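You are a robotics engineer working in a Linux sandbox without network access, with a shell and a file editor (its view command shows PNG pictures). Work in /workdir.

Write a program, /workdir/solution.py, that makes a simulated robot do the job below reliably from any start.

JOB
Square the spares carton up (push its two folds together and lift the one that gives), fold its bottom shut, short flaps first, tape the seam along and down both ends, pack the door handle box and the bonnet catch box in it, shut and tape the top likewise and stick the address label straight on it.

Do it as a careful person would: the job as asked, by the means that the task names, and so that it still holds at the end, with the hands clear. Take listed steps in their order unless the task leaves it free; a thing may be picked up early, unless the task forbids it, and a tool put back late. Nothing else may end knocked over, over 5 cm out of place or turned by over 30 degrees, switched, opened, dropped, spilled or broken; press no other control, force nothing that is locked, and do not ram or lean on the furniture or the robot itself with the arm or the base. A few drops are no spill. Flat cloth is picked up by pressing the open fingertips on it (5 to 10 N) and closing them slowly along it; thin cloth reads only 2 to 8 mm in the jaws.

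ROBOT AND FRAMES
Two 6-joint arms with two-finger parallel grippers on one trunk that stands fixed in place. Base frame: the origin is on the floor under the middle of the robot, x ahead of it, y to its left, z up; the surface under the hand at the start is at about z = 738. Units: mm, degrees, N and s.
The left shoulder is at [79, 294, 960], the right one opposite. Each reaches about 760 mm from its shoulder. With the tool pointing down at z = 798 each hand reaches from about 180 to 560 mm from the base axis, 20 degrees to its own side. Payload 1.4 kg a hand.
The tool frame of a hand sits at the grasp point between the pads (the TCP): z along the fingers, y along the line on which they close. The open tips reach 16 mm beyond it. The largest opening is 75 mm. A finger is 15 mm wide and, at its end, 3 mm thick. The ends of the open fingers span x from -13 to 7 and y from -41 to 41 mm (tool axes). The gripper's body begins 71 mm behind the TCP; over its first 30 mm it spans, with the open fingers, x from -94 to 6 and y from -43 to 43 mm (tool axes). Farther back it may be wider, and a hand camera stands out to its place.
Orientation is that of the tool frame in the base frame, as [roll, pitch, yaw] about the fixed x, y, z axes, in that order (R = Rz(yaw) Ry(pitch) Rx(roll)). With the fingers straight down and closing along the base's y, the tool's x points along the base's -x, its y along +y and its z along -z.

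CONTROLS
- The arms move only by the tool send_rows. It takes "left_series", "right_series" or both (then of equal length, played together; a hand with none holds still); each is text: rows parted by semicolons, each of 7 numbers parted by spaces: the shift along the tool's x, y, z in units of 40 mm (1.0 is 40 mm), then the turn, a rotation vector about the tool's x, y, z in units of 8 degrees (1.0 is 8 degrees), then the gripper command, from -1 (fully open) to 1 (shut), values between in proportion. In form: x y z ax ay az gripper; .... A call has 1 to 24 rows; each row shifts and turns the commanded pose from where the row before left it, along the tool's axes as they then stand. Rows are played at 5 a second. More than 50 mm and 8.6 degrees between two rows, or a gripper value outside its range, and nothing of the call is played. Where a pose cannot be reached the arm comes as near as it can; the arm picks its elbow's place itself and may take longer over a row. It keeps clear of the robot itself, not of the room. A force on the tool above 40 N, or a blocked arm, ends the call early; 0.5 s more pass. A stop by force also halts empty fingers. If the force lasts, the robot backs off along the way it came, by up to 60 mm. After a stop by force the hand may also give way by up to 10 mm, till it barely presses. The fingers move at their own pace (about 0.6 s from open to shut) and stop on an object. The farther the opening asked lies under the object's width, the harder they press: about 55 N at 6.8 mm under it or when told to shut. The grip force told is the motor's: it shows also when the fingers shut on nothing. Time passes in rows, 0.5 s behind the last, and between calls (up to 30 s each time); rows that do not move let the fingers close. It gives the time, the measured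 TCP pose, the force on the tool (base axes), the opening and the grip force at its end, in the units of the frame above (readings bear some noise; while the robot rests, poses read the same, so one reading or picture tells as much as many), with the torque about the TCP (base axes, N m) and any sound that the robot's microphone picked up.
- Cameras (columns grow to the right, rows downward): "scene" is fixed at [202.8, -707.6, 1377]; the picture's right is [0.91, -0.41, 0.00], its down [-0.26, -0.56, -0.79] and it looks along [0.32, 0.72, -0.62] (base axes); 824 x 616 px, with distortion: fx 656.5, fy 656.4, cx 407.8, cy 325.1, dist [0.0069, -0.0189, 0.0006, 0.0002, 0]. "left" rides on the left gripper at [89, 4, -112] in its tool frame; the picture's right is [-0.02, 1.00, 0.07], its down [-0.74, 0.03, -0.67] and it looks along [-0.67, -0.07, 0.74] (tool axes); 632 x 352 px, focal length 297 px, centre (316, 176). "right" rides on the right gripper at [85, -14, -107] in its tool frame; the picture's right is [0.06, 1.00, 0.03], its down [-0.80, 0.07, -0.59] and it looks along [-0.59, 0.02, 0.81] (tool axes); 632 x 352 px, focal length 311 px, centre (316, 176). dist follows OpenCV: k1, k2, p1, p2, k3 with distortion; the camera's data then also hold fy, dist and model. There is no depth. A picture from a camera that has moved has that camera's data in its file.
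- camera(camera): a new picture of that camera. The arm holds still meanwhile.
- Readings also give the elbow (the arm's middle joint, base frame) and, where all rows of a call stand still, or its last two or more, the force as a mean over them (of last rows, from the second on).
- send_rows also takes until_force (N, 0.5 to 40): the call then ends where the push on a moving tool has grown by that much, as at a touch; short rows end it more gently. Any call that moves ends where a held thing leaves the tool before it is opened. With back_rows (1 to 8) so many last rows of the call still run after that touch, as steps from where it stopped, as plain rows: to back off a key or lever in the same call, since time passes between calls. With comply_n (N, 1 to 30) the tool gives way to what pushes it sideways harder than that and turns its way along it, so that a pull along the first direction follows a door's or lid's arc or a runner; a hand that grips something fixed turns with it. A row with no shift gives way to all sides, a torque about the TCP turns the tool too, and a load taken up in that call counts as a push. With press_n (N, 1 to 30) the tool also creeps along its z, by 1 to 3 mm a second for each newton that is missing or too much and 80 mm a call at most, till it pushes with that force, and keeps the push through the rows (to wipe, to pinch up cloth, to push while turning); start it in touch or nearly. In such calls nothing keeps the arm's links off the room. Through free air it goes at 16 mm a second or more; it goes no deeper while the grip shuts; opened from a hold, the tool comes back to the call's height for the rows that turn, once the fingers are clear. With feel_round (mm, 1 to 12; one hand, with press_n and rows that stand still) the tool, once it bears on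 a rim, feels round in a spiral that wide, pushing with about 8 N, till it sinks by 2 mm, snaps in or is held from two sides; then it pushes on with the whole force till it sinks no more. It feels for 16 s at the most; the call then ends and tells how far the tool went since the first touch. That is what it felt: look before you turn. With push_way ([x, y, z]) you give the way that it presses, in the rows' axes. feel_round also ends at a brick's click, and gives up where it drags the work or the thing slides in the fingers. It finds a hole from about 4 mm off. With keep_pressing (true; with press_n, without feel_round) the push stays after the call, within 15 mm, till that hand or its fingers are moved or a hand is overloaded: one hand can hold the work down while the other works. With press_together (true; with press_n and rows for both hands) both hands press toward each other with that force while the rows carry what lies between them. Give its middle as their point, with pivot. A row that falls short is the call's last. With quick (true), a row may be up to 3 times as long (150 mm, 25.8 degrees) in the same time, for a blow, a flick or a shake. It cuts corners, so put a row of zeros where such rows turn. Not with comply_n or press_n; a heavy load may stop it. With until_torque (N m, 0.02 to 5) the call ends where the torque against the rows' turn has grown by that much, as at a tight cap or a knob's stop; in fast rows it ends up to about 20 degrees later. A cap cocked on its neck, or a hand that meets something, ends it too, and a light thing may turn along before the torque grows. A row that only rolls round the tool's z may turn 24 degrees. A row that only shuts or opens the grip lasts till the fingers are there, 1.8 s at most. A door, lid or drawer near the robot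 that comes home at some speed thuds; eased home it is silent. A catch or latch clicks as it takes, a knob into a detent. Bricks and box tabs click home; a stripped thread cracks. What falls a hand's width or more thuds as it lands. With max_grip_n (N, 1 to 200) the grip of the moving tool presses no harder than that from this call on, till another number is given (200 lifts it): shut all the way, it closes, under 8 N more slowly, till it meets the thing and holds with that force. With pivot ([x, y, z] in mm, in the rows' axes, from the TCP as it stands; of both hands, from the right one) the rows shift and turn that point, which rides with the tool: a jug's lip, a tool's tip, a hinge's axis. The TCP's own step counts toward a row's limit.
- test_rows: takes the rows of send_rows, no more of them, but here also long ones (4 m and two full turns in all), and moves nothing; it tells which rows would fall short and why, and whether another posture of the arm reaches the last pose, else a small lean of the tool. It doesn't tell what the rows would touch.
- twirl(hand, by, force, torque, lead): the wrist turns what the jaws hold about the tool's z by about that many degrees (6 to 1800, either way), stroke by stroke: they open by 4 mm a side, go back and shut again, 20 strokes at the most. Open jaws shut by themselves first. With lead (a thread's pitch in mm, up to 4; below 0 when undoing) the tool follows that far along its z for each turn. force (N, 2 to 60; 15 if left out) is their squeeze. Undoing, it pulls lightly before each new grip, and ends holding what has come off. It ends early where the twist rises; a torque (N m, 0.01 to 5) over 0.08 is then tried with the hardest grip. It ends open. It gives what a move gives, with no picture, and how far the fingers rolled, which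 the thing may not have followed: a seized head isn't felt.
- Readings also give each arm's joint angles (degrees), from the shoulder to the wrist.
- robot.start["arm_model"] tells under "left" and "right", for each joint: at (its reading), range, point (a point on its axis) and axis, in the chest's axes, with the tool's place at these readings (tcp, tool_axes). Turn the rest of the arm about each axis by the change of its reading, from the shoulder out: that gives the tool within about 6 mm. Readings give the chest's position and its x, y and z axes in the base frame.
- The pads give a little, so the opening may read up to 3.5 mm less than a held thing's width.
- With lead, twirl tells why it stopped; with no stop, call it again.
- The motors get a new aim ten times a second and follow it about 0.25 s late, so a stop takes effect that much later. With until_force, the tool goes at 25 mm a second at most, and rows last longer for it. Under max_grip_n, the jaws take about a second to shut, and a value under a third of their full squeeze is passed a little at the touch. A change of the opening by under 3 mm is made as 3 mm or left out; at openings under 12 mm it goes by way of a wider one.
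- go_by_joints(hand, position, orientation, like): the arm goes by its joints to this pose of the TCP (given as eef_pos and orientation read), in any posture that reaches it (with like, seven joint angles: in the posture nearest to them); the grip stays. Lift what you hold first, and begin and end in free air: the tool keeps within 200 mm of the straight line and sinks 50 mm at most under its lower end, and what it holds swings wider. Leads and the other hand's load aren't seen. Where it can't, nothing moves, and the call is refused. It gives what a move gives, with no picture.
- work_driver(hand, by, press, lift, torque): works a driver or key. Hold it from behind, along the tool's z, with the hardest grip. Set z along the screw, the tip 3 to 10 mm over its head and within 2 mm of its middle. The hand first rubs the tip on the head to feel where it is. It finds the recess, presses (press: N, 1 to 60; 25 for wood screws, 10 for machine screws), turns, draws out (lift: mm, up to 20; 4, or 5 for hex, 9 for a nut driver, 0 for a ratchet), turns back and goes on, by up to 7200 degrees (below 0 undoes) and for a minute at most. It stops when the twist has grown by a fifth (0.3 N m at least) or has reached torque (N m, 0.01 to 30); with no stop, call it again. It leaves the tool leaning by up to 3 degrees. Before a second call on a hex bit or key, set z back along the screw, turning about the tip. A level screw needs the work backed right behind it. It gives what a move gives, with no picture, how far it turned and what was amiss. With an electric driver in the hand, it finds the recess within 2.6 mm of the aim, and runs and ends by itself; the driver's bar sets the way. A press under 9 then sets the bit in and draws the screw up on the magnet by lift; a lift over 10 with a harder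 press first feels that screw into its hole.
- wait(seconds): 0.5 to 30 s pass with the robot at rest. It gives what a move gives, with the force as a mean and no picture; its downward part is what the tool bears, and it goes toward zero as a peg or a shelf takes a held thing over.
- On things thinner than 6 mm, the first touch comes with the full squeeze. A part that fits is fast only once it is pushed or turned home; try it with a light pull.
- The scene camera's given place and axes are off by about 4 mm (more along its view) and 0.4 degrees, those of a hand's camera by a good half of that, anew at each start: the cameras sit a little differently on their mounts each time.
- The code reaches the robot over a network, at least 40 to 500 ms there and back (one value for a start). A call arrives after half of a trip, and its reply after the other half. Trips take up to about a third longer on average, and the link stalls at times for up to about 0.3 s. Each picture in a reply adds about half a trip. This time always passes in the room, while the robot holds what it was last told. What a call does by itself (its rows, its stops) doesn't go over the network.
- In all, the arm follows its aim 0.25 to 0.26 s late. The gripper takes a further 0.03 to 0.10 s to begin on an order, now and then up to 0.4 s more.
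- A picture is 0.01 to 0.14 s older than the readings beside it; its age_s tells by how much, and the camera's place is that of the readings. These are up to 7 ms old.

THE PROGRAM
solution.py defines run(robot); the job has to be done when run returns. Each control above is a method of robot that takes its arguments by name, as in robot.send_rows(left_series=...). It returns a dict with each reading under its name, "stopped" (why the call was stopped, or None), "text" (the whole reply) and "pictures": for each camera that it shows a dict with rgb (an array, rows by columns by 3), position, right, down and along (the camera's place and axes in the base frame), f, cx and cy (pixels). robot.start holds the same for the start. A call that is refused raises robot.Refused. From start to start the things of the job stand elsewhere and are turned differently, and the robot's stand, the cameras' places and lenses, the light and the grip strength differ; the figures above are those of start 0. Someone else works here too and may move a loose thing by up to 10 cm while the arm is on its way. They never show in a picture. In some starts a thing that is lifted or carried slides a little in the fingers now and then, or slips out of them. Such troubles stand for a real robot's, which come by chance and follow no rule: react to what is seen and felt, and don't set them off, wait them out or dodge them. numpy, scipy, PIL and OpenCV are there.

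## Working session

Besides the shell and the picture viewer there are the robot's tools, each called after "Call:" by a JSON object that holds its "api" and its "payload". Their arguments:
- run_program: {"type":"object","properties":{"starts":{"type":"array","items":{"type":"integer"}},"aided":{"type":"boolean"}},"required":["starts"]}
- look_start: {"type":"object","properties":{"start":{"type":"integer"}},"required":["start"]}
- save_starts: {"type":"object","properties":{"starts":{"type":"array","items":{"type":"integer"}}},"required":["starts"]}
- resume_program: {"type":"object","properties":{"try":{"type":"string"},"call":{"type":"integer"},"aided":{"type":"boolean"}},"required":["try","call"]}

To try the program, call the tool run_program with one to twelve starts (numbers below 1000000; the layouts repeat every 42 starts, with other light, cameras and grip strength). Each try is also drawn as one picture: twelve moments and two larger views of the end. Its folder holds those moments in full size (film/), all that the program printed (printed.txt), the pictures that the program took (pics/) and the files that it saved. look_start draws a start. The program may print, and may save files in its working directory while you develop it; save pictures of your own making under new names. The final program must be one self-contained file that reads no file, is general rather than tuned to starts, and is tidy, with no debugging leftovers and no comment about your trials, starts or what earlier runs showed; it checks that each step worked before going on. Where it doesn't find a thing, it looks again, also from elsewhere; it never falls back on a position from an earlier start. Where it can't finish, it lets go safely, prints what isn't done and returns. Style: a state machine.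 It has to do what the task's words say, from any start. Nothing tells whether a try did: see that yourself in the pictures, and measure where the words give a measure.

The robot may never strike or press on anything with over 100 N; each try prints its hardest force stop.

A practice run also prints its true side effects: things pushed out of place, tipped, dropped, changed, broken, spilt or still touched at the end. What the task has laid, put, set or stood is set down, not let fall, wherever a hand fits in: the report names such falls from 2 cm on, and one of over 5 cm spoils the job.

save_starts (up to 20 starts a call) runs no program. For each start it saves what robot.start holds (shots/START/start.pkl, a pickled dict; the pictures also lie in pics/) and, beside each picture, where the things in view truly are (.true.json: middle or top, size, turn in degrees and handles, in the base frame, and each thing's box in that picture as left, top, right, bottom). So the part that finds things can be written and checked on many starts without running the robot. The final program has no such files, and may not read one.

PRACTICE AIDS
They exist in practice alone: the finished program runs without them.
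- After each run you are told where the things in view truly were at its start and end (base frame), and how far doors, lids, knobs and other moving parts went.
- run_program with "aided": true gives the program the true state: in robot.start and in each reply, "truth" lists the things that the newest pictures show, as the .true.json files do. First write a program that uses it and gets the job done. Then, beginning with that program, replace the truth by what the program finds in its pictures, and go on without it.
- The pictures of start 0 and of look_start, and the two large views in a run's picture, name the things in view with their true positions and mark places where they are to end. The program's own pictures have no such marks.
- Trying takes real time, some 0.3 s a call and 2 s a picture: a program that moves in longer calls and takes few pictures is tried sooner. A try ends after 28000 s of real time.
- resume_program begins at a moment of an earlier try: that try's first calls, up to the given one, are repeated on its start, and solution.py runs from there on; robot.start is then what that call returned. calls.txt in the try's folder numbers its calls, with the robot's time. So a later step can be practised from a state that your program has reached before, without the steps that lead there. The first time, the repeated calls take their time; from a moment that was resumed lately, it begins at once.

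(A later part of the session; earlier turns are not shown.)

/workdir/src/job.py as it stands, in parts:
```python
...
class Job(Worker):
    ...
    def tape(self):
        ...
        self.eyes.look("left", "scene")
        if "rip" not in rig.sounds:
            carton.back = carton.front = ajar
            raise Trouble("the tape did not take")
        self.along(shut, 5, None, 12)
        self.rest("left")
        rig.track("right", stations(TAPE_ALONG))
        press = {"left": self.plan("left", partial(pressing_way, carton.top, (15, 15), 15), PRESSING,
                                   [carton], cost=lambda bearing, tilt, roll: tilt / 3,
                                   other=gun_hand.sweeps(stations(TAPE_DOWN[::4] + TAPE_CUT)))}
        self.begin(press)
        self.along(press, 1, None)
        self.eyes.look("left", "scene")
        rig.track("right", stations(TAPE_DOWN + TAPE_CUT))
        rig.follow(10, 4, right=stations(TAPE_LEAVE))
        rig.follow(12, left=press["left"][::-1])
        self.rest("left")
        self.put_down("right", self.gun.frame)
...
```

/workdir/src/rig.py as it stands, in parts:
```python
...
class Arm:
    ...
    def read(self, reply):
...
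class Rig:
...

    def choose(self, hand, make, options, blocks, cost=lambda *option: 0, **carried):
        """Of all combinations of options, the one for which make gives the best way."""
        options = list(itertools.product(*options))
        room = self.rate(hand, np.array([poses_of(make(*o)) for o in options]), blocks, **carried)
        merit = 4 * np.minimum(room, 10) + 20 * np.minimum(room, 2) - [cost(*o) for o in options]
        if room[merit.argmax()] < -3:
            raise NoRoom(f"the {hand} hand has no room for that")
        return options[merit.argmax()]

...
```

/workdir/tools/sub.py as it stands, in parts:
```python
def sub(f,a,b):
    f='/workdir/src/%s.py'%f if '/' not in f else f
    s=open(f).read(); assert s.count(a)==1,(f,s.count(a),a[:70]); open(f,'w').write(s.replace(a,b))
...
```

```bash
cd /workdir && cat src/eyes.py; cat src/hooks.py src/hooks2.py mk.py; cat o.sh c.sh p.sh z.sh
```

```text
# ---------------------------------------------------------------- cameras

CAMERAS = HANDS + ("scene",)
FINGER_OUTLINE = np.array([(9, -3, 20), (9, 6, 20), (-14, -3, 19), (-14, 6, 19), (9, 28, -52),
                           (9, 28, -66), (9, -3, -66), (-60, -3, -33), (-94, -3, -42)], float)
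PALM_OUTLINE = np.array([(8, y, z) for y in (-66, 66) for z in (-56, -90)], float)
TRUNK_OUTLINES = [np.mgrid[-110:170:8j, -440:440:23j, 825:865:2j].reshape(3, -1).T,
                  np.mgrid[-100:10:2j, -50:50:2j, 865:1700:20j].reshape(3, -1).T]


def small_move(values):
    return pose(values[:3], from_rotvec(values[3:]))


def paint(image, corners, value=1):
    """Fills the convex hull of some pixel positions."""
    hull = cv2.convexHull(np.rint(np.clip(corners, -4000, 4000) * 16).astype(np.int32))
    cv2.fillConvexPoly(image, hull, value, cv2.LINE_8, 4)


class View:
    """A picture without distortion, and how the arms were read when it was taken."""

    def __init__(self, camera, picture, arms):
        self.camera, self.rgb = camera, np.ascontiguousarray(picture["rgb"], np.uint8)
        self.lens = np.array([[picture["f"], 0, picture["cx"] - 0.5],
                              [0, picture.get("fy", picture["f"]), picture["cy"] - 0.5], [0, 0, 1]])
        if "dist" in picture:
            self.rgb = cv2.undistort(self.rgb, self.lens, np.array(picture["dist"], float))
        self.given = pose(picture["position"], axes(picture["along"], picture["right"]))
        self.place = self.given
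        if camera in arms:
            self.given = inv(arms[camera].reading) @ self.given
        self.joints = {hand: arm.read_joints for hand, arm in arms.items()}
        self.widths = {hand: arm.width for hand, arm in arms.items()}
        self.held = {hand: arm.held for hand, arm in arms.items()}

    def depths(self, points):
        return (points - self.place[:3, 3]) @ self.place[:3, 2]

    def pixels(self, points):
        seen = (points - self.place[:3, 3]) @ self.place[:3, :3]
        return seen[..., :2] / np.maximum(seen[..., 2:], 5) @ self.lens[:2, :2] + self.lens[:2, 2]

    def robot_mask(self, offsets):
        """Where the robot's own parts may cover the picture."""
        mask = np.zeros(self.rgb.shape[:2], np.uint8)
        for points in TRUNK_OUTLINES:
            ahead = points[self.depths(points) > 20]
            if len(ahead):
                paint(mask, self.pixels(ahead))
        for hand in HANDS:
            q = self.joints[hand] + offsets[hand]
            if hand == self.camera:
                tool = link_frames(hand, q)[-1]
                finger = FINGER_OUTLINE + Y * self.widths[hand] / 2
                for outline in (finger, finger * (1, -1, 1), PALM_OUTLINE):
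                    paint(mask, self.pixels(apply(tool, outline)))
                continue
            centres, radii = arm_balls(hand, q, self.widths[hand], self.held[hand])
            for centre, radius in [*zip(centres, radii), (BASE[hand], 60)]:
                depth = self.depths(centre)
                if depth > 2 * radius:
                    size = (1.2 * radius + 5) * self.lens[0, 0] / depth
                    cv2.circle(mask, self.pixels(centre).astype(int).tolist(), int(size), 1, -1)
        return mask > 0

    def tints(self):
        """Brightness, and the logarithms of red over green and of green over blue."""
        rgb = cv2.GaussianBlur(self.rgb.astype(np.float32), (0, 0), 0.7) + 8
        return rgb.mean(2), -np.diff(np.log(rgb))

    def develop(self, calibration, cast):
        """Places the picture in the room and rates each pixel, from -100 to 100, by colours."""
        self.place = calibration.place_of(self)
        self.free = ~self.robot_mask(calibration.offsets) & self.rgb.any(2)
        bright, tints = self.tints()
        red, yellow = np.moveaxis(tints - cast, -1, 0)
        lit = np.clip((bright - 22) / 12, 0, 1)
        shade = np.log(bright + 10)
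        total, share = [cv2.blur(np.float32(image * self.free), (41, 41)) for image in (shade, 1)]
        dark = (total / np.maximum(share, 1e-3) - shade) / 0.2
        redness = lit * (red - 0.8 * np.maximum(yellow, 0)) / 0.1 - 2.4
        brown, blue = lit * (0.5 * red + 0.87 * yellow), lit * (-0.8 * red - 0.6 * yellow)
        amounts = {"card": np.minimum(brown / 0.065 - 2, -redness),
                   "tape": np.minimum(brown / 0.08 - 6.5, -redness),
                   "red": redness, "blue": blue / 0.1 - 2.2, "bluish": blue / 0.04 - 3.5,
                   "ink": lit * np.minimum(yellow - 0.1, 0.15 * yellow - red) / 0.04,
                   "dark": dark, "pale": -dark, "any": 0}
        amounts |= {"some " + name: np.maximum(amounts[name], -0.25)
                    for name in ("red", "blue", "tape")}
        amounts["no tape"] = np.minimum(-amounts["tape"], 0)
        self.shows = {name: np.int8(100 * np.clip(amount, -1, 1) * self.free)
                      for name, amount in amounts.items()}
        self.slopes = np.dstack(np.gradient(shade)[::-1]) * self.free[..., None]

    def without(self, things):
        """A copy of the picture in which some things are blanked out."""
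        mask, view = np.zeros(self.free.shape, np.uint8), copy.copy(self)
        for thing in things:
            for corners, _ in thing.parts():
                corners = apply(thing.frame, corners)
                if self.depths(corners).min() > 10:
                    paint(mask, self.pixels(corners))
        view.free = self.free & (cv2.dilate(mask, np.ones((5, 5))) == 0)
        view.shows = {name: amount * view.free for name, amount in self.shows.items()}
        return view

    def sample(self, image, points):
        """The values of an image at a grid of points of the room; zero outside the picture."""
        return cv2.remap(image.astype(np.float32), self.pixels(points).astype(np.float32), None,
                         cv2.INTER_LINEAR)


def colour_cast(views):
    """The tint that a camera gives to grey."""
    tints = np.vstack([tints[(bright > 80) & (bright < 235)][::7]
                       for bright, tints in map(View.tints, views)])
    cast = np.zeros(2, np.float32)
    for radius in (0.3, 0.15, 0.08):
        cast = np.median(tints[np.linalg.norm(tints - cast, axis=1) < radius], 0)
    return cast


def features_of(view):
    """Directions (camera axes) and descriptors of the marked spots in a picture."""
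    free = ~view.robot_mask({hand: 0 for hand in HANDS})
    spots, marks = cv2.SIFT_create(1200, contrastThreshold=0.015).detectAndCompute(
        cv2.cvtColor(view.rgb, cv2.COLOR_RGB2GRAY), free.astype(np.uint8))
    if len(spots) < 10:
        return np.zeros((0, 3)), np.zeros((0, 128))
    rays = np.array([(*np.subtract(s.pt, 0.25), 1) for s in spots]) @ np.linalg.inv(view.lens).T
    return (rays / np.linalg.norm(rays, axis=1, keepdims=True),
            np.sqrt(marks / marks.sum(1, keepdims=True)))


def shared_spots(features):
    """Every sighting of a spot that several pictures show: spot, picture and direction."""
    firsts = np.cumsum([0] + [len(rays) for rays, _ in features])
    links = [np.zeros((0, 2), int)]
    for (i, (a, a_marks)), (j, (b, b_marks)) in itertools.combinations(enumerate(features), 2):
        if not len(a) or not len(b):
            continue
        unlike = 1 - a_marks @ b_marks.T
        mate, nearest = unlike.argmin(1), np.partition(unlike, 1, 1)
        sure = np.flatnonzero((nearest[:, 0] < 0.56 * nearest[:, 1])
                              & (unlike.argmin(0)[mate] == range(len(a))))
        if len(sure) < 14:
            continue
        fit = cv2.findEssentialMat(*[r[:, :2] / r[:, 2:] for r in (a[sure], b[mate[sure]])],
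                                   np.eye(3), cv2.RANSAC, 0.999, 0.004)[1]
        if fit is not None and np.count_nonzero(fit) >= 14:
            links.append(np.c_[firsts[i] + sure, firsts[j] + mate[sure]][fit.ravel() > 0])
    links = np.vstack(links)
    graph = coo_matrix((np.ones(len(links)), links.T), (firsts[-1], firsts[-1]))
    spot = connected_components(graph, directed=False)[1]
    often = np.bincount(spot)[spot] >= 3
    return (np.unique(spot[often], return_inverse=True)[1],
            np.repeat(range(len(features)), np.diff(firsts))[often],
            np.vstack([rays for rays, _ in features])[often])


class Calibration:
    """The offsets of the joint readings and of the cameras on their mounts."""

    SPREAD = np.array([[4] * 6, [4] * 6, [2, 2, 3, .25, .25, .25], [2, 2, 3, .25, .25, .25],
                       [12, 12, 12, .5, .5, .5]])

    def __init__(self, values=np.zeros(30)):
        values = np.reshape(values, (5, 6))
        self.offsets = dict(zip(HANDS, values))
        self.mounts = dict(zip(CAMERAS, map(small_move, values[2:])))

    def place_of(self, view):
        place = view.given @ self.mounts[view.camera]
        if view.camera == "scene":
            return place
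        hand = view.camera
        return link_frames(hand, view.joints[hand] + self.offsets[hand])[-1] @ place

    def cross(self, views, sightings, weights):
        """Where the rays to each spot cross, and by how many pixels each ray misses it."""
        spot, number, rays = sightings
        places = np.array([self.place_of(view) for view in views])[number]
        eyes, rays = places[:, :3, 3], np.einsum("nij,nj->ni", places[:, :3, :3], rays)
        across = np.eye(3) - rays[:, :, None] * rays[:, None]
        total = coo_matrix((weights, (spot, range(len(spot)))))
        spots = np.linalg.solve((total @ across.reshape(-1, 9)).reshape(-1, 3, 3) + 1e-12 * np.eye(3),
                                (total @ np.einsum("nij,nj->ni", across, eyes))[..., None])[..., 0]
        sight = spots[spot] - eyes
        return spots, 320 * (sight / np.linalg.norm(sight, axis=1, keepdims=True) - rays)

    @classmethod
    def fitted(cls, views, features):
        """The calibration under which all pictures agree, the spots' places, and how many
        spots of each picture bear it out."""
        sightings = spot, number, _ = shared_spots(features)
        if len(spot) < 200:
            raise Trouble("the pictures have too little in common")
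        values, spread, weights = np.zeros(30), cls.SPREAD.ravel(), np.ones(len(spot))
        share = np.minimum(1, 120 / np.bincount(number)[number])
        for scale in (60, 40, 25, 15, 10, 7, 5, 3.5, 2.5, 2, 1.5, 1.2, 1.2, 1.2):
            for _ in range(2):
                miss = cls(values).cross(views, sightings, weights)[1]
                weights = share / (1 + (miss ** 2).sum(1) / scale ** 2) ** 2 + 1e-6
            spots, miss = cls(values).cross(views, sightings, weights)
            slopes = np.array([(cls(values + d).cross(views, sightings, weights)[1] - miss).ravel()
                               for d in np.eye(30) * 0.01]) / 0.01
            weighted = slopes * np.repeat(weights - 1e-6, 3) / (2 * scale) ** 2
            values = values - np.linalg.solve(weighted @ slopes.T + np.diag(spread ** -2.0),
                                              weighted @ miss.ravel() + values / spread ** 2)
        true = np.linalg.norm(miss, axis=1) < 1.2
        return (cls(values), spots[np.bincount(spot, true) >= 3],
                np.bincount(number, true, len(views)))


class Eyes:
    """Takes pictures and places them in the room."""

    def __init__(self, rig):
        self.rig, self.calibration = rig, Calibration()
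        self.mounts = {hand: View(hand, rig.robot.start["pictures"][hand], rig.arms).given
                       for hand in HANDS}
        self.casts, self.random = dict.fromkeys(CAMERAS, 0), np.random.default_rng(0)

    def look(self, *cameras):
        self.rig.wait(0.5)
        views = [View(camera, self.rig.robot.camera(camera=camera)["pictures"][camera], self.rig.arms)
                 for camera in cameras]
        for view in views:
            view.develop(self.calibration, self.casts[view.camera])
        return views

    def calibrate(self, views, features):
        """Sets cameras and arms right from pictures, and gives the places of their spots."""
        self.calibration, spots, agreeing = Calibration.fitted(views, features)
        for camera in CAMERAS:
            self.casts[camera] = colour_cast([view for view in views if view.camera == camera])
        for view in views:
            view.develop(self.calibration, self.casts[view.camera])
        for hand, arm in self.rig.arms.items():
            arm.joints = arm.joints + self.calibration.offsets[hand] - arm.offsets
            arm.offsets = self.calibration.offsets[hand]
        for hand in HANDS:
            if sum(count > 20 for view, count in zip(views, agreeing) if view.camera == hand) < 10:
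                raise Trouble(f"the pictures of the {hand} camera do not agree")
        return spots

    def viewpoints(self, hand, targets, places, blocks):
        """Postures that face a hand's camera from places to targets, and which are free."""
        arm, other = self.rig.arms[hand], self.rig.arms[other_hand(hand)]
        sights = targets - places
        rolls = rot(Z, self.random.uniform(-120, 120, len(places)))
        turns = axes(sights, np.cross(sights, Z)) @ rolls @ rot(X, -6)
        q, margin = arm.solve(pose(places, turns) @ inv(self.mounts[hand]))
        free = (margin > 8) & (-np.sign(BASE[hand][1]) * q[:, 0] < 72)
        free[free] = self.rig.clearance(hand, q[free], blocks, arm.width, arm.held,
                                        other.balls()) > 15
        if not free.any():
            raise NoRoom(f"the {hand} camera cannot be turned there")
        return q[free], places[free]

    def look_at(self, hand, target, place, blocks, across=NO_PUSH):
        """A picture of a target from about a place, if it can be with a direction across it."""
        scatter = self.random.normal(size=(4000, 3)) * self.random.uniform(10, 180, (4000, 1))
        q, places = self.viewpoints(hand, target, place + scatter, blocks)
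        effort = np.linalg.norm(q - self.rig.arms[hand].joints, axis=1)
        aligned = np.abs(link_frames(hand, q)[-1][:, :3, 1] @ across)
        best = np.argmin(np.linalg.norm(places - place, axis=1) + 0.3 * effort - 120 * aligned)
        self.rig.travel(hand, link_frames(hand, q[best])[-1], blocks)
        return self.look(hand)


# ======== dev hooks
import pickle, builtins, base64, zlib, time as _time, traceback as _tb
np.set_printoptions(precision=1, suppress=True, linewidth=170)
_LOG=open('out.txt','w'); _CALLS=[]; _VIEWS=[]; _SNAPS=[]
def print(*a): builtins.print(*a,file=_LOG,flush=True)
def _freeze(o):
    if isinstance(o,_Rec): return {'__c':'robot'}
    if isinstance(o,dict): return {k:_freeze(v) for k,v in o.items()}
    if type(o) in (list,tuple): return type(o)(_freeze(v) for v in o)
    if type(o).__name__ in globals() and hasattr(o,'__dict__') and not callable(o):
        return {'__c':type(o).__name__,'__id':id(o),**{k:_freeze(v) for k,v in vars(o).items() if not (isinstance(o,View) and k not in('camera','lens','given','place','joints','widths','held','number'))}}
    return o
def _thaw(o,robot,seen):
    if isinstance(o,dict) and '__c' in o:
        if o['__c']=='robot': return robot
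        if o['__id'] not in seen:
            seen[o['__id']]=x=object.__new__(globals()[o['__c']]); vars(x).update({k:_thaw(v,robot,seen) for k,v in o.items() if k[:2]!='__'})
        return seen[o['__id']]
    if isinstance(o,dict): return {k:_thaw(v,robot,seen) for k,v in o.items()}
    if type(o) in (list,tuple): return type(o)(_thaw(v,robot,seen) for v in o)
    return o
class _Rec:
    def __init__(s,robot): s.robot=robot; s.start=s.last=robot.start; s.Refused=robot.Refused; s.pics=0; s.truth={}
    def __getattr__(s,name):
        def call(**kw):
            r=getattr(s.robot,name)(**kw); s.pics+=name=='camera'
            if 'clock' in r: s.last=r
            s.truth.update({t['name']:dict(t,clock=s.last['clock']) for t in r.get('truth') or []})
            _CALLS.append((name,kw,{k:v for k,v in r.items() if k!='pictures'}))
            if name=='send_rows':
                for l in r['text'].split('\n'):
                    if l and not l.startswith(('left_','right_','chest','clock','left j','right j','stops so','hardest','stopped')): print('  !',r['clock'],l[:170])
            return r
        return call
_vinit=View.__init__
def _vi(self,camera,picture,arms):
    _vinit(self,camera,picture,arms); self.number=_R.pics; _VIEWS.append(_freeze(self))
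View.__init__=_vi
def run(robot):
    global _R,_J
    _R=_Rec(robot); _J=None
    try:
        if _RESUME:
            _J=_thaw(pickle.loads(zlib.decompress(base64.b64decode(_RESUME))),_R,{})
        else: _J=Job(_R)
        _main(_J)
    except Exception as e: print('CRASH',repr(e)[:200],' '.join('%s:%d'%(f.name,f.lineno) for f in _tb.extract_tb(e.__traceback__)[3:]))
    finally: pickle.dump(dict(calls=_CALLS,views=_VIEWS,snaps=_SNAPS,end=_freeze(_J)),open('log.pkl','wb'))
def _main(job): job.run()
_T0=_time.process_time()
def _truth_of(t):
    """true frame of a thing (moved into the calibrated frame once the gauge is known)"""
    T=_R.truth; n={'tape gun':'blue tape gun','address label':'label feeder','carton':'spares carton'}.get(t.name,t.name); G=getattr(_J,'gauge',np.eye(4)); extra=''
    if t.name=='carton':
        T={k.replace('spares carton ',''):v for k,v in T.items() if v['clock']>=_R.last['clock']-12}
        wall=[n for n in ('left wall','right wall','back wall') if n in T][0]
        w=-unit(T[wall]['axis']); th=T[wall]['now'] if wall!='back wall' else 180-T[wall]['now']
        u=sum(sg*unit(T[n]['axis']) for n,sg in (('back bottom flap',1),('back top flap',-1),('front bottom flap',-1),('front top flap',1)) if n in T)
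        R=axes(np.cross(u,w),u); d=R@vec(cos(th),0,sin(th))*75; a=R[:,0]*105
        c=np.mean([vec(*T[n]['pivot'])-o for n,o in (('left wall',-a+d),('right wall',a-d),('back wall',a+d)) if n in T],0); up=w[2]>.5
        fl=[T.get(s+(' top' if up else ' bottom')+' flap',{}).get('now',np.nan) for s in (('right','front','left','back') if up else SIDES)]
        extra='skew %.0f/%.0f rblf '%(t.skew,180-th if up else th)+' '.join('%.0f/%.0f'%(getattr(t,s),a) for s,a in zip(SIDES,fl))+(' TILT %.0f'%np.degrees(np.arccos(w[2])) if .1<abs(w[2])<.997 else '')
        return G@pose(c,rot(Z,heading(u))),t.middle,extra
    return G@level(*T[n]['centre'][:2],T[n]['foot_top_z'][0],T[n]['yaw']),t.frame[:3,3],'tilt %s'%T[n]['tilt'] if T[n]['tilt'] else ''
def _cmp(t,tag=''):
    try: F,p,x=_truth_of(t); e='err %s %.1f %s'%((p-F[:3,3]).round().astype(int),wrap(t.yaw-heading(F[:3,0]),180),x)
    except Exception as ex: e='skew %.0f rblf %s'%(t.skew,[int(getattr(t,s)) for s in SIDES]) if t.name=='carton' else ''
    print('  see',t.name[:6],'#%d'%_R.pics,'(%.0f %.0f %.0f)'%(t.x,t.y,t.yaw),e,tag)
def _wrap(cls,name,after):
    f=getattr(cls,name)
    def g(self,*a,**k): r=f(self,*a,**k); after(self,r,*a,**k); return r
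    setattr(cls,name,g)
_wrap(Thing,'follow',lambda t,r,views,*a:_cmp(t,'%.2f'%t.likeness(t.clearest(views,2))+('' if r else ' NOT FOUND')))
def _gauge(j,r):
    if _R.truth:
        A=np.array([t.frame[:3,3] for t in (j.carton,j.gun,j.feeder,*j.boxes)]); A[0]=j.carton.middle
        _R.truth={k:dict(v,clock=1e9) for k,v in _R.truth.items()}; B=np.array([_truth_of(t)[0][:3,3] for t in (j.carton,j.gun,j.feeder,*j.boxes)]); up=np.array([[0,0,150]])
        R=Rotation.align_vectors(np.r_[A-A.mean(0),up],np.r_[B-B.mean(0),up])[0].as_matrix(); j.gauge=pose(A.mean(0)-R@B.mean(0),R); print('  gauge',A.mean(0)-B.mean(0),to_rotvec(R),'worst',np.abs(apply(j.gauge,B)-A).max(0))
        _R.truth={k:dict(v,clock=0) for k,v in _R.truth.items()}
    print('  bench',j.bench.frame[:3,3],round(heading(j.bench.frame[:3,0])),*['%s (%.0f %.0f %.0f)'%(t.name[:4],t.x,t.y,t.yaw) for t in j.things()])
_wrap(Job,'survey',_gauge)
_VERB=False
def _fol(rig,r,*a,**ways):
    if _VERB:
        C=_J.carton.top if _J.at_state in('tape','label') else _J.carton.frame; print('    t%.0f'%_R.last['clock'],*[x for h in ways for x in (h[0],apply(inv(C)@rig.arms[h].place,rig.arms[h].point).round().astype(int),'lag',(rig.arms[h].lag@C[:3,:3]).round().astype(int),'w%.0f'%rig.arms[h].width)],' '.join('%s%.0f'%(''.join(w[0] for w in n.split()[2:4]),t['now']) for n,t in sorted(_R.truth.items()) if abs(t.get('now',0))>2 and abs(t['now']-90)>3.5 and t['clock']==_R.last['clock'] and 'k wall' not in n and 'ht wall' not in n and not (_J.carton.lower and 'bottom' in n)))
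_wrap(Rig,'follow',_fol)
_wrap(Rig,'choose',lambda s,r,h,*a,**k:_VERB and print('    choose',h,r if np.ndim(r[0])==0 else ''))
_step=Job.step; _STOP=None
def _st(self,state):
    global _FIRST
    if _RESUME and state=='come_home': state=self.at_state
    self.at_state=state
    if self.leaflet: self.rig.wait(0.5)
    _SNAPS.append((state,_R.last['clock'],pickle.loads(pickle.dumps(_freeze(self))))); print('%d %s t%.0f cpu%.0f'%(len(_SNAPS)-1,state,_R.last['clock'],_time.process_time()-_T0))
    if (state==_STOP and len(_SNAPS)>1) or not hasattr(self,state): return None
    return _step(self,state)
Job.step=_st
_wrap(HeldGun,'sight',lambda h,r,b:print('  sight #%d slid %.0f swung %.1f support %.0f'%(_R.pics,h.slid,h.swung,h.support([b])[0])))
"""python3 mk.py [final] [x=EXP] [r=RUNDIR:SNAP]  builds solution.py"""
import sys,pickle,base64,zlib,glob,os
A=dict((a+'=').split('=')[:2] for a in sys.argv[1:])
src=''.join(open('src/%s.py'%n).read() for n in ('kin','rig','eyes','things','ways','job') if os.path.exists('src/%s.py'%n))
if 'final' not in A:
    res=None
    if 'r' in A:
        d,k,*st=A['r'].split(':'); d=glob.glob('runs/'+d)[0]; L=pickle.load(open(d+'/log.pkl','rb'))
        name,clock,snap=L['snaps'][int(k)]
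        if st: snap['at_state']=st[0]
        C=[l.split() for l in open(d+'/calls.txt') if 'camera' not in l]; n=min(C,key=lambda l:abs(float(l[1])-clock))
        print('resume',d[5:],name,clock,'call',n); res=base64.b64encode(zlib.compress(pickle.dumps(snap)))
    src+=open('src/hooks.py').read()+'_RESUME=%r\n'%res+(open('src/hooks2.py').read() if os.path.exists('src/hooks2.py') else '')+(open('exp/%s.py'%A['x']).read() if 'x' in A else '')
if 'final' not in A: src+='_VERB=%r; _STOP=%r\n'%('v' in A,A.get('s'))
open('solution.py','w').write(src); compile(src,'solution.py','exec')
d=$(ls -d runs/* | tail -1); grep -v "changed by as much" $d/out.txt | sed 's/ w 0.0//g; s/\.0\b//g' | tr -s ' ' | cut -c1-${1:-200}
# sh c.sh SLICE [name-part] [run]: calls of the last run
d=$(ls -d runs/${3}* | tail -1); python3 - $d "$@" <<'P'
import pickle,sys
L=pickle.load(open(sys.argv[1]+'/log.pkl','rb')); C=list(enumerate(L['calls']))
s=sys.argv[2]
if s[0]=='t': a,b=map(float,s[1:].split(':')); C=[c for c in C if a<=c[1][2].get('clock',-1)<=b]
else: C=eval('C['+s+']')
R=lambda v:' '.join('%.0f'%x for x in v)
for i,(n,k,r) in C:
    H=[h for h in('left','right') if h+'_series' in k]
    print(i+1,n[:4],r.get('clock',''),*['%s%d (%s) F(%s) w%s g%.0f'%(h[0],k[h+'_series'].count(';')+1,R(r[h+'_eef_pos']),R(r[h+'_force']),r[h+'_width'],r[h+'_grasp_force']) for h in H],r.get('heard') or '',(r.get('stopped') or '')[:50],*['| %s %s %s %s'%(R(t['centre']),t.get('yaw',''),t.get('tilt',''),t.get('now','')) for t in r.get('truth') or [] if len(sys.argv)>3 and sys.argv[3] and sys.argv[3] in t['name']])
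P
d=$(ls -d runs/* | tail -1); python3 - $d "$@" <<'P'
exec(open('tools/common.py').read())
fs=sorted(glob.glob(sys.argv[1]+'/pics/*.png'))
fs=[f for f in fs if not os.path.basename(f).startswith('000')]
sel=eval('fs['+(sys.argv[2] if len(sys.argv)>2 else ':')+']')
ims=[cv2.imread(f) for f in sel]
ims=[cv2.resize(i,(471,352),interpolation=cv2.INTER_AREA) if i.shape[0]>400 else i for i in ims]
mont(ims,int(sys.argv[3]) if len(sys.argv)>3 else 3,'v/a.png',float(sys.argv[4]) if len(sys.argv)>4 else 1,[os.path.basename(f)[:-4] for f in sel])
P
# sh z.sh x y z half [slice] [cols] [scale]: crops of the last run's pictures round a point
d=$(ls -d runs/* | tail -1); python3 - $d "$@" <<'P'
exec(open('tools/common.py').read())
a=sys.argv; fs=[f for f in sorted(glob.glob(a[1]+'/pics/*.png')) if not os.path.basename(f).startswith('000')]
fs=eval('fs['+(a[6] if len(a)>6 else ':')+']'); p=vec(*map(float,a[2:5])); ims=[]
for f in fs:
    P=loadpic(f); c=np.nan_to_num(proj(P,p)); r=float(a[5])*P['f']/np.linalg.norm(p-P['position']); k=200/r
    ims.append(cv2.warpAffine(P['rgb'][:,:,::-1].copy(),np.array([[k,0,200-k*c[0]],[0,k,180-k*c[1]]]),(400,360),flags=cv2.INTER_CUBIC))
mont(ims,int(a[7]) if len(a)>7 else 4,'v/a.png',float(a[8]) if len(a)>8 else 1,[os.path.basename(f)[:-4] for f in fs])
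P
```

```bash
cd /workdir && cat tools/sub.py && python3 - <<'E'
exec(open('/workdir/tools/sub.py').read())
sub('rig','''    def choose(self, hand, make, options, blocks, cost=lambda *option: 0, **carried):
        """Of all combinations of options, the one for which make gives the best way."""''','''    def choose(self, hand, make, options, blocks, cost=lambda *option: 0, ample=10, **carried):
        """Of all combinations of options, the one for which make gives the best way."""''')
sub('rig','4 * np.minimum(room, 10)','4 * np.minimum(room, ample)')
sub('job','''[carton], cost=lambda bearing, tilt, roll: tilt / 3,
''','''[carton], cost=lambda bearing, tilt, roll: tilt / 3, ample=30,
''')
E
python3 mk.py v r='051*':7:take_gun s=pack
```

```text
def sub(f,a,b):
    f='/workdir/src/%s.py'%f if '/' not in f else f
    s=open(f).read(); assert s.count(a)==1,(f,s.count(a),a[:70]); open(f,'w').write(s.replace(a,b))
def between(f,a,b,new):
    f='/workdir/src/%s.py'%f if '/' not in f else f
    s=open(f).read(); assert s.count(a)==1,(f,s.count(a),a[:70]); i=s.index(a); j=s.index(b,i+1) if b else len(s); open(f,'w').write(s[:i]+new+s[j:])
resume 051_start13 ready_gun 649.8 call ['372', '649.8', 's', 'wait']
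```

Call:
{"api": "resume_program", "payload": {"try": "051_start13", "call": 372, "aided": true}}

```text
start 13: the program ran to its end; ended at 890 s after 141 calls; force stops 0; side effects: none; picture: runs/058_start13/film.png
truly, at the start (base frame, mm): spares carton middle [394.0, -155.0, 740.0], turned -100.0 degrees; door handle box middle [347.0, 103.0, 755.0], turned -130.0 degrees; spares carton inside top [350.0, -148.0, 817.0], turned -100.0 degrees; bonnet catch box middle [358.0, 258.0, 756.0], turned 29.0 degrees; address label middle [545.0, 205.0, 814.0], turned -101.0 degrees; spares carton left bottom flap middle [316.0, -111.0, 747.0], turned to 0.0 degrees (shut 90.0, open 0.0); spares carton front bottom flap middle [307.0, -140.0, 740.0], turned to 0.0 degrees (shut 90.0, open 0.0); label feeder middle [571.0, 199.0, 776.0], turned -101.0 degrees; spares carton left wall middle [399.0, -126.0, 747.0], turned to 2.0 degrees (shut 90.0, open 0.0); spares carton back bottom flap middle [281.0, -288.0, 749.0], turned to 0.0 degrees (shut 90.0, open 0.0); spares carton right bottom flap middle [280.0, -318.0, 743.0], turned to -0.0 degrees (shut 90.0, open 0.0); spares carton back wall middle [368.0, -303.0, 749.0], turned to 178.0 degrees (shut 90.0, open 0.0); spares carton left top flap middle [483.0, -140.0, 747.0], turned to 0.0 degrees (shut 90.0, open 0.0); spares carton front top flap middle [482.0, -171.0, 740.0], turned to 0.0 degrees (shut 90.0, open 0.0); spares carton right wall middle [363.0, -333.0, 743.0], turned to 2.0 degrees (shut 90.0, open 0.0); spares carton back top flap middle [456.0, -318.0, 749.0], turned to 0.0 degrees (shut 90.0, open 0.0)
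truly, at the end (base frame, mm): spares carton middle [495.0, -34.0, 791.0], turned -63.0 degrees; door handle box middle [335.0, 118.0, 755.0], turned -142.0 degrees; spares carton inside top [427.0, -69.0, 746.0], turned -63.0 degrees; bonnet catch box middle [358.0, 258.0, 756.0], turned 29.0 degrees; address label middle [545.0, 205.0, 814.0], turned -101.0 degrees; spares carton left top flap middle [379.0, 23.0, 876.0], turned to -0.0 degrees (shut 90.0, open 0.0); spares carton back top flap middle [362.0, -110.0, 880.0], turned to 0.5 degrees (shut 90.0, open 0.0); spares carton front top flap middle [494.0, -34.0, 880.0], turned to 1.1 degrees (shut 90.0, open 0.0); spares carton right top flap middle [477.0, -167.0, 876.0], turned to 0.0 degrees (shut 90.0, open 0.0); spares carton left wall middle [379.0, 23.0, 791.0], turned to 87.4 degrees (shut 90.0, open 0.0); spares carton back wall middle [361.0, -110.0, 791.0], turned to 92.6 degrees (shut 90.0, open 0.0); spares carton right wall middle [477.0, -167.0, 791.0], turned to 87.4 degrees (shut 90.0, open 0.0); spares carton left bottom flap middle [398.0, -10.0, 744.0], turned to 90.0 degrees (shut 90.0, open 0.0); spares carton back bottom flap middle [395.0, -93.0, 740.0], turned to 90.3 degrees (shut 90.0, open 0.0); spares carton front bottom flap middle [461.0, -52.0, 740.0], turned to 90.3 degrees (shut 90.0, open 0.0); spares carton right bottom flap middle [458.0, -134.0, 744.0], turned to 90.0 degrees (shut 90.0, open 0.0)
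truly, parts that move: spares carton left bottom flap turns from 90 (shut) to 0 (open) degrees: 0 at the start, 0 to 90.2 on the way, 90 at the end; spares carton front bottom flap turns from 90 (shut) to 0 (open) degrees: 0 at the start, 0 to 90.4 on the way, 90.3 at the end; spares carton left wall turns from 90 (shut) to 0 (open) degrees: 2 at the start, 2 to 87.6 on the way, 87.4 at the end; spares carton back bottom flap turns from 90 (shut) to 0 (open) degrees: 0 at the start, 0 to 90.3 on the way, 90.3 at the end; spares carton right bottom flap turns from 90 (shut) to 0 (open) degrees: -0 at the start, -0 to 91 on the way, 90 at the end; spares carton back wall turns from 90 (shut) to 0 (open) degrees: 178 at the start, 92.4 to 178 on the way, 92.6 at the end; spares carton left top flap turns from 90 (shut) to 0 (open) degrees: 0 at the start, 0 to 0 on the way, -0 at the end; spares carton front top flap turns from 90 (shut) to 0 (open) degrees: 0 at the start, 0 to 2 on the way, 1.1 at the end
```

```bash
cd /workdir && sh o.sh | tail -n +16 | grep -v 'heard: rip$'; sh p.sh -14: 4 0.7
```

```text
1 tape t704 cpu4
 see carton #7 (411 -99 -41) err [-1 -2 0] -0.6 skew 88/88 rblf 90/91 54/53 90/89 54/53 0.89
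 choose left (40,)
 t715 r [ 444 -159 -89] lag [ 0 -1 3] w22 bb53 fb53
 t724 r [151 1 70] lag [-1 -1 0] w22 bb53 fb53
 sight #8 slid 5 swung 0.4 support 520
 t729 l [-77 -2 8] lag [12 2 -8] w69 
 t732 r [148 2 -15] lag [ 2 -2 -5] w22 
 t734 r [136 -1 -53] lag [-1 1 -1] w22 
 t735 r [121 -1 -57] lag [0 1 3] w22 
 t736 r [119 -1 -56] lag [2 1 2] w22 
 t737 r [120 -4 -41] lag [1 4 5] w22 
 t738 r [120 -1 -20] lag [1 1 2] w22 
 t739 r [116 5 -1] lag [ 5 -5 -5] w22 
 t740 r [107 1 6] lag [12 -1 1] w22 
 t741 r [106 -1 18] lag [ 1 1 -1] w22 
 t742 r [94 -8 7] lag [6 8 5] w22 
 t744 r [94 -2 8] lag [0 2 5] w22 
 t745 r [93 -2 8] lag [-11 2 5] w22 
 t746 r [75 3 9] lag [-11 -3 4] w22 
 t747 r [48 0 8] lag [-2 0 4] w22 
 t748 r [27 0 9] lag [1 0 4] w22 
 t753 l [-92 1 47] lag [ 2 -1 3] w70 
 t756 r [25 0 9] lag [3 0 4] w22 
 t757 r [ 2 -1 9] lag [7 1 3] w22 
 t758 r [-11 0 10] lag [1 0 3] w22 
 t760 r [-31 0 9] lag [2 0 3] w22 
 t761 r [-49 -2 9] lag [1 2 3] w22 
 t762 r [-67 0 9] lag [0 0 4] w22 
 t763 r [-86 -2 9] lag [0 2 3] w22 
 choose left (30, 65, 225)
 t771 l [16 17 10] lag [-1 -2 -7] w0 
 t774 r [-96 1 9] lag [ 1 -1 3] w22 
 t774 r [-109 3 4] lag [ 5 -3 8] w22 
 t776 r [-118 1 6] lag [ 1 -1 5] w22 
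 t777 r [-112 -1 -2] lag [-10 1 -6] w22 
 t778 r [-113 1 -4] lag [ -8 -1 -10] w22 
 t779 r [-114 -2 -29] lag [-7 2 2] w22 
 t780 r [-114 -2 -43] lag [-7 2 2] w22 
 t781 r [-114 -1 -56] lag [-7 1 1] w22 
 ! 782 heard: snap
 t782 r [-116 3 -59] lag [-5 -3 2] w22 
 t783 r [-120 6 -54] lag [-3 -6 -4] w22 
 t784 r [-124 14 -46] lag [ -2 -14 -13] w22 
 t788 r [-155 -7 32] lag [ 0 7 13] w22 
 t791 l [13 15 26] lag [2 0 2] w0 
 t806 r [ 446 -160 -134] lag [-2 1 -2] w22 
 t807 r [ 444 -159 -135] lag [ 0 0 -1] w22 
 t808 r [ 442 -161 -154] lag [2 1 4] w22 
 t811 r [ 351 -336 -112] lag [ 3 -1 8] w42 
2 check_tape t812 cpu9
 see carton #15 (413 -100 -41) err [ 1 -1 0] 0.2 skew 87/87 rblf 105/91 102/90 105/90 105/90 0.93
3 turn t825 cpu11
 choose left (1, 35, -25)
 choose right (1, 35, 35)
 t839 l [-134 22 151] lag [-1 2 -4] w0 r [ 85 -29 145] lag [-5 -2 2] w0 
 t840 l [-135 24 151] lag [-1 2 -5] w0 r [ 82 -31 145] lag [-4 -1 2] w0 
 t841 l [-135 25 151] lag [-1 2 -4] w0 r [ 82 -31 145] lag [-4 -1 2] w0 
 t843 l [-137 1 146] lag [ 1 -1 1] w0 r [135 0 147] lag [1 0 0] w0 
 see carton #18 (391 -85 -55) err [1 0 0] -0.4 skew 86/87 rblf 105/91 87/90 93/90 90/90 0.91
 choose left (-1, 35, 25)
 choose right (1, 35, 25)
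 t872 l [-112 -38 141] lag [ 1 -7 2] w0 r [111 -48 140] lag [0 3 3] w0 
 t878 l [-142 47 87] lag [1 3 1] w0 r [140 50 89] lag [ 1 0 -1] w0 
 see carton #21 (421 -67 -62) err [ 1 -2 2] -0.6 skew 92/93 rblf 3/0 3/1 0/-0 0/0 0.94
4 pack t890 cpu18
```

View /workdir/v/a.png

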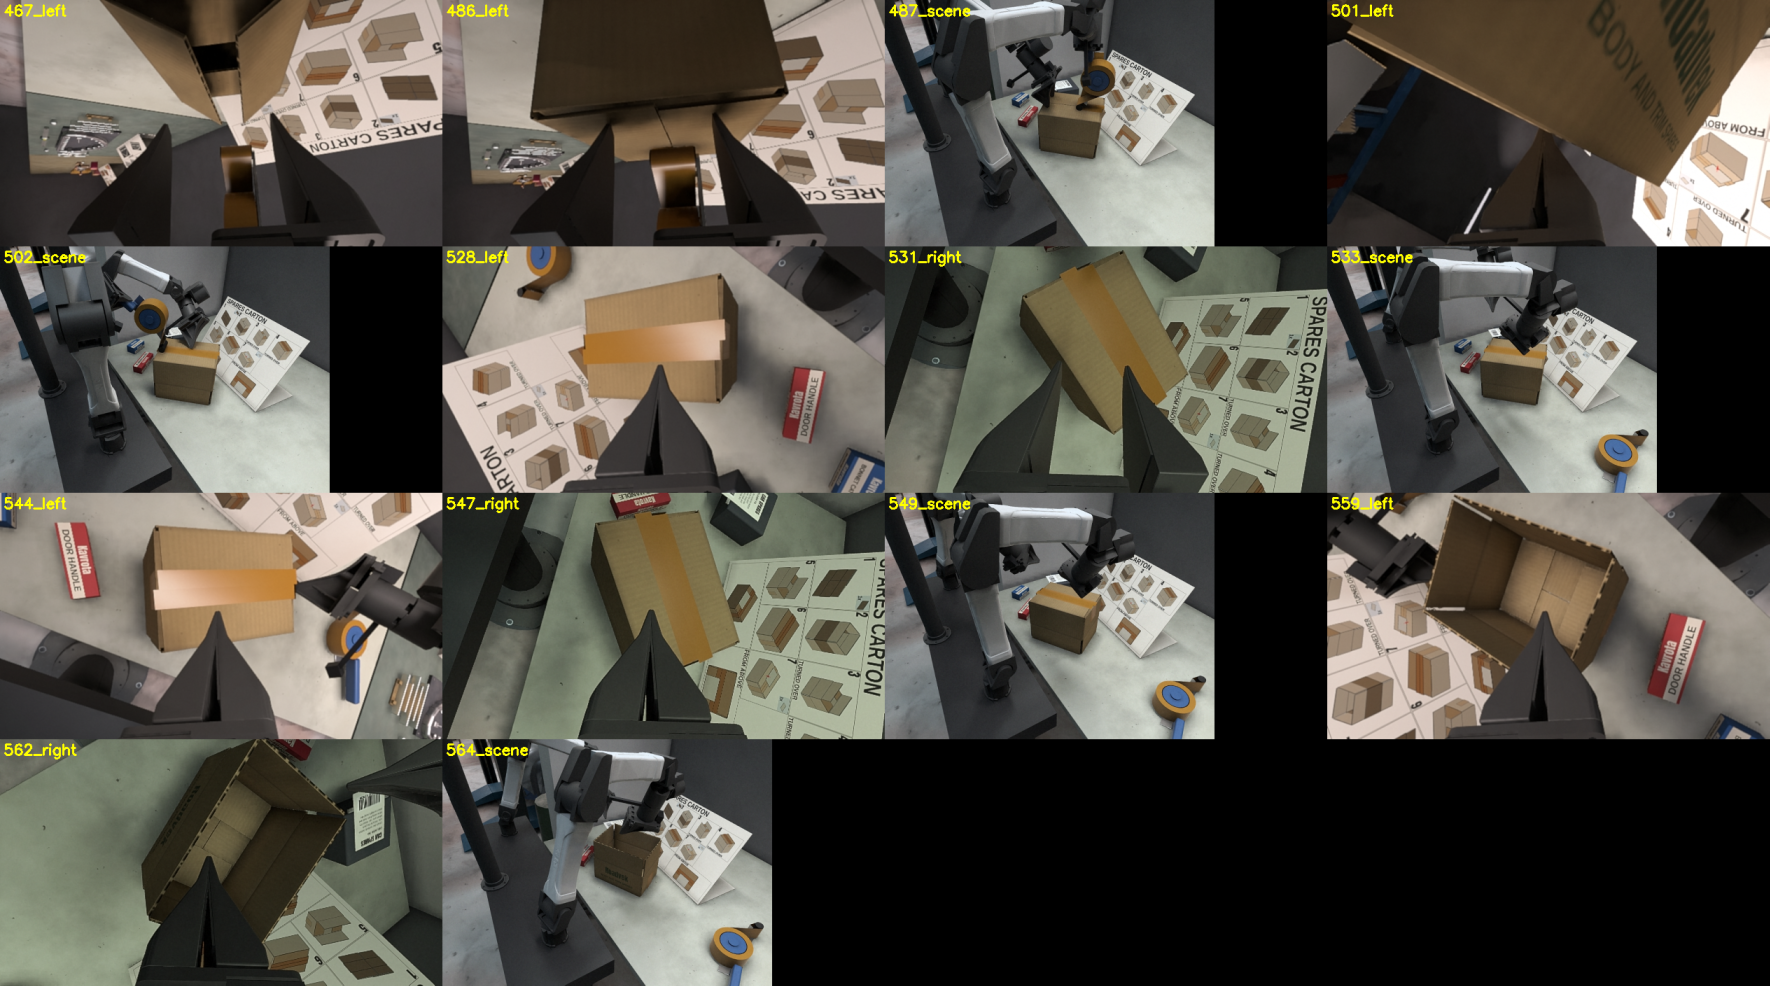

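```bash
cd /workdir && python3 - <<'E'
import cv2,glob,numpy as np
d='runs/058_start13/pics/'
ims=[]
for n,box in (('528_left',(170,40,520,250)),('531_right',(170,0,520,290)),('544_left',(170,20,520,250)),('547_right',(170,0,520,290)),('549_scene',(340,210,560,390)),('533_scene',(360,200,580,380)),('564_scene',(350,200,570,400)),('559_left',(120,0,480,260))):
    im=cv2.imread(d+n+'.png')[box[1]:box[3],box[0]:box[2]]
    im=cv2.resize(im,None,fx=480/im.shape[1],fy=480/im.shape[1],interpolation=cv2.INTER_CUBIC)
    c=np.zeros((440,480,3),np.uint8); c[:min(440,im.shape[0])]=im[:440]; ims.append(c)
cv2.imwrite('v/a.png',np.vstack([np.hstack(ims[:4]),np.hstack(ims[4:])]))
E
```

```text
(no output)
```

View /workdir/v/a.png

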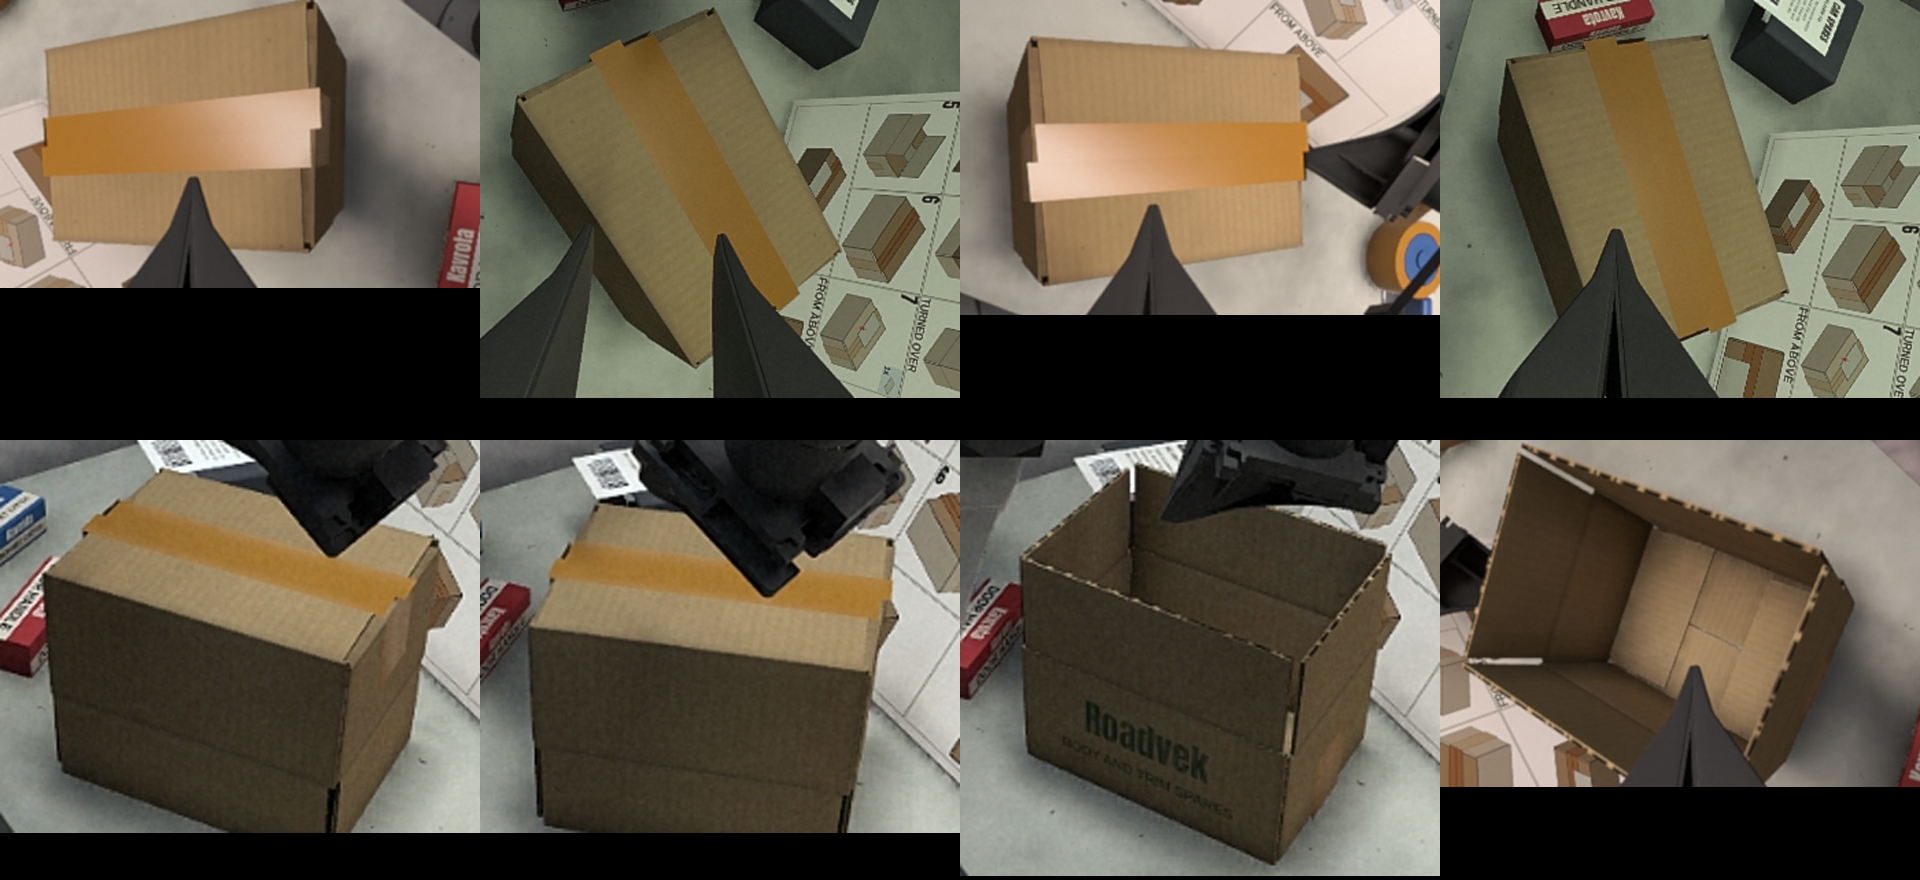

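View /workdir/runs/058_start13/film.png

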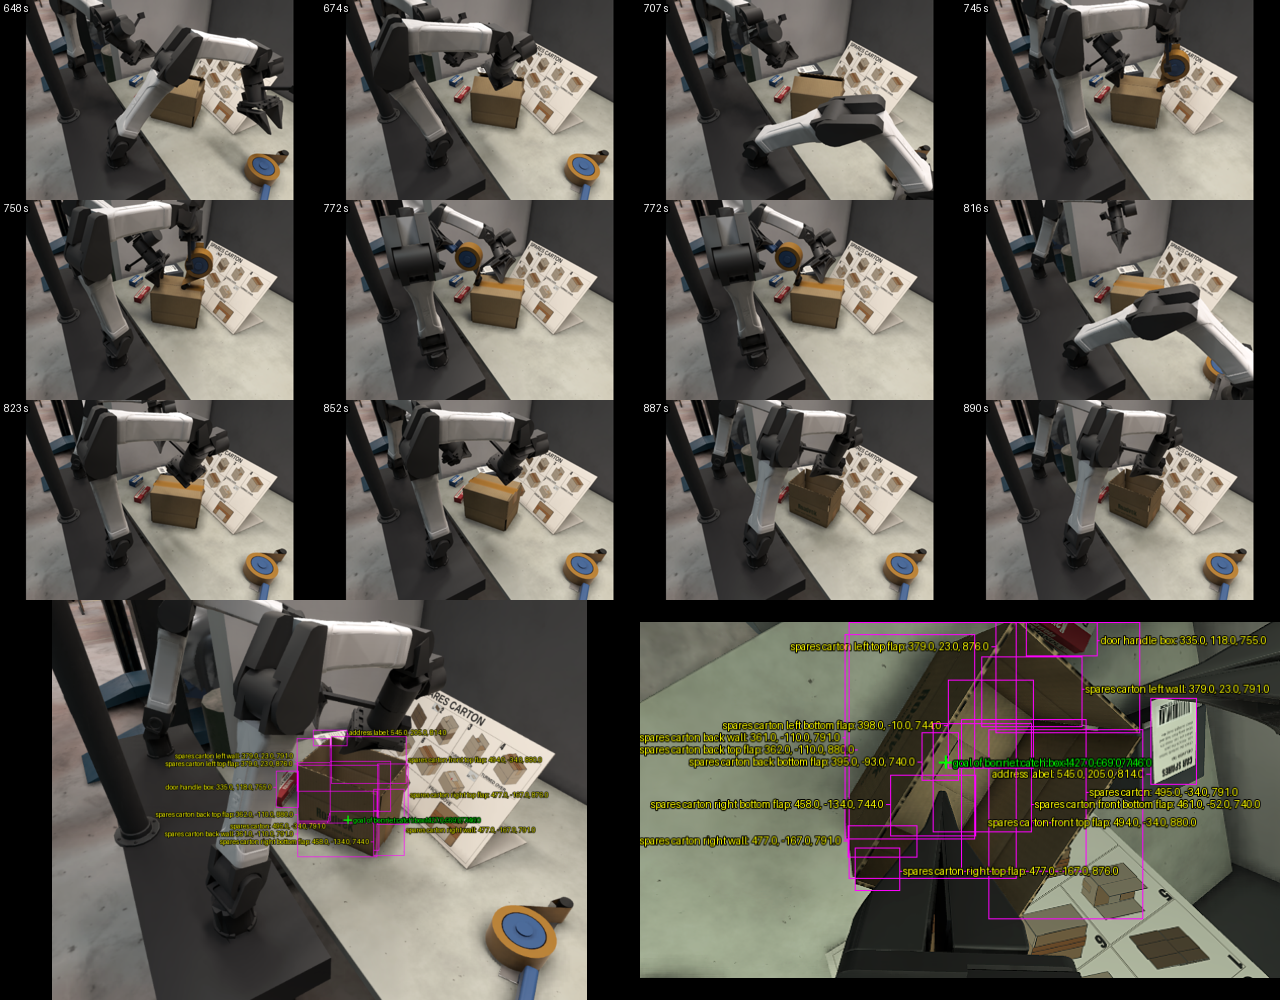

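```bash
cd /workdir; python3 mk.py v r='058*':4
```

```text
resume 058_start13 pack 889.9 call ['513', '889.9', 's', 'wait']
```

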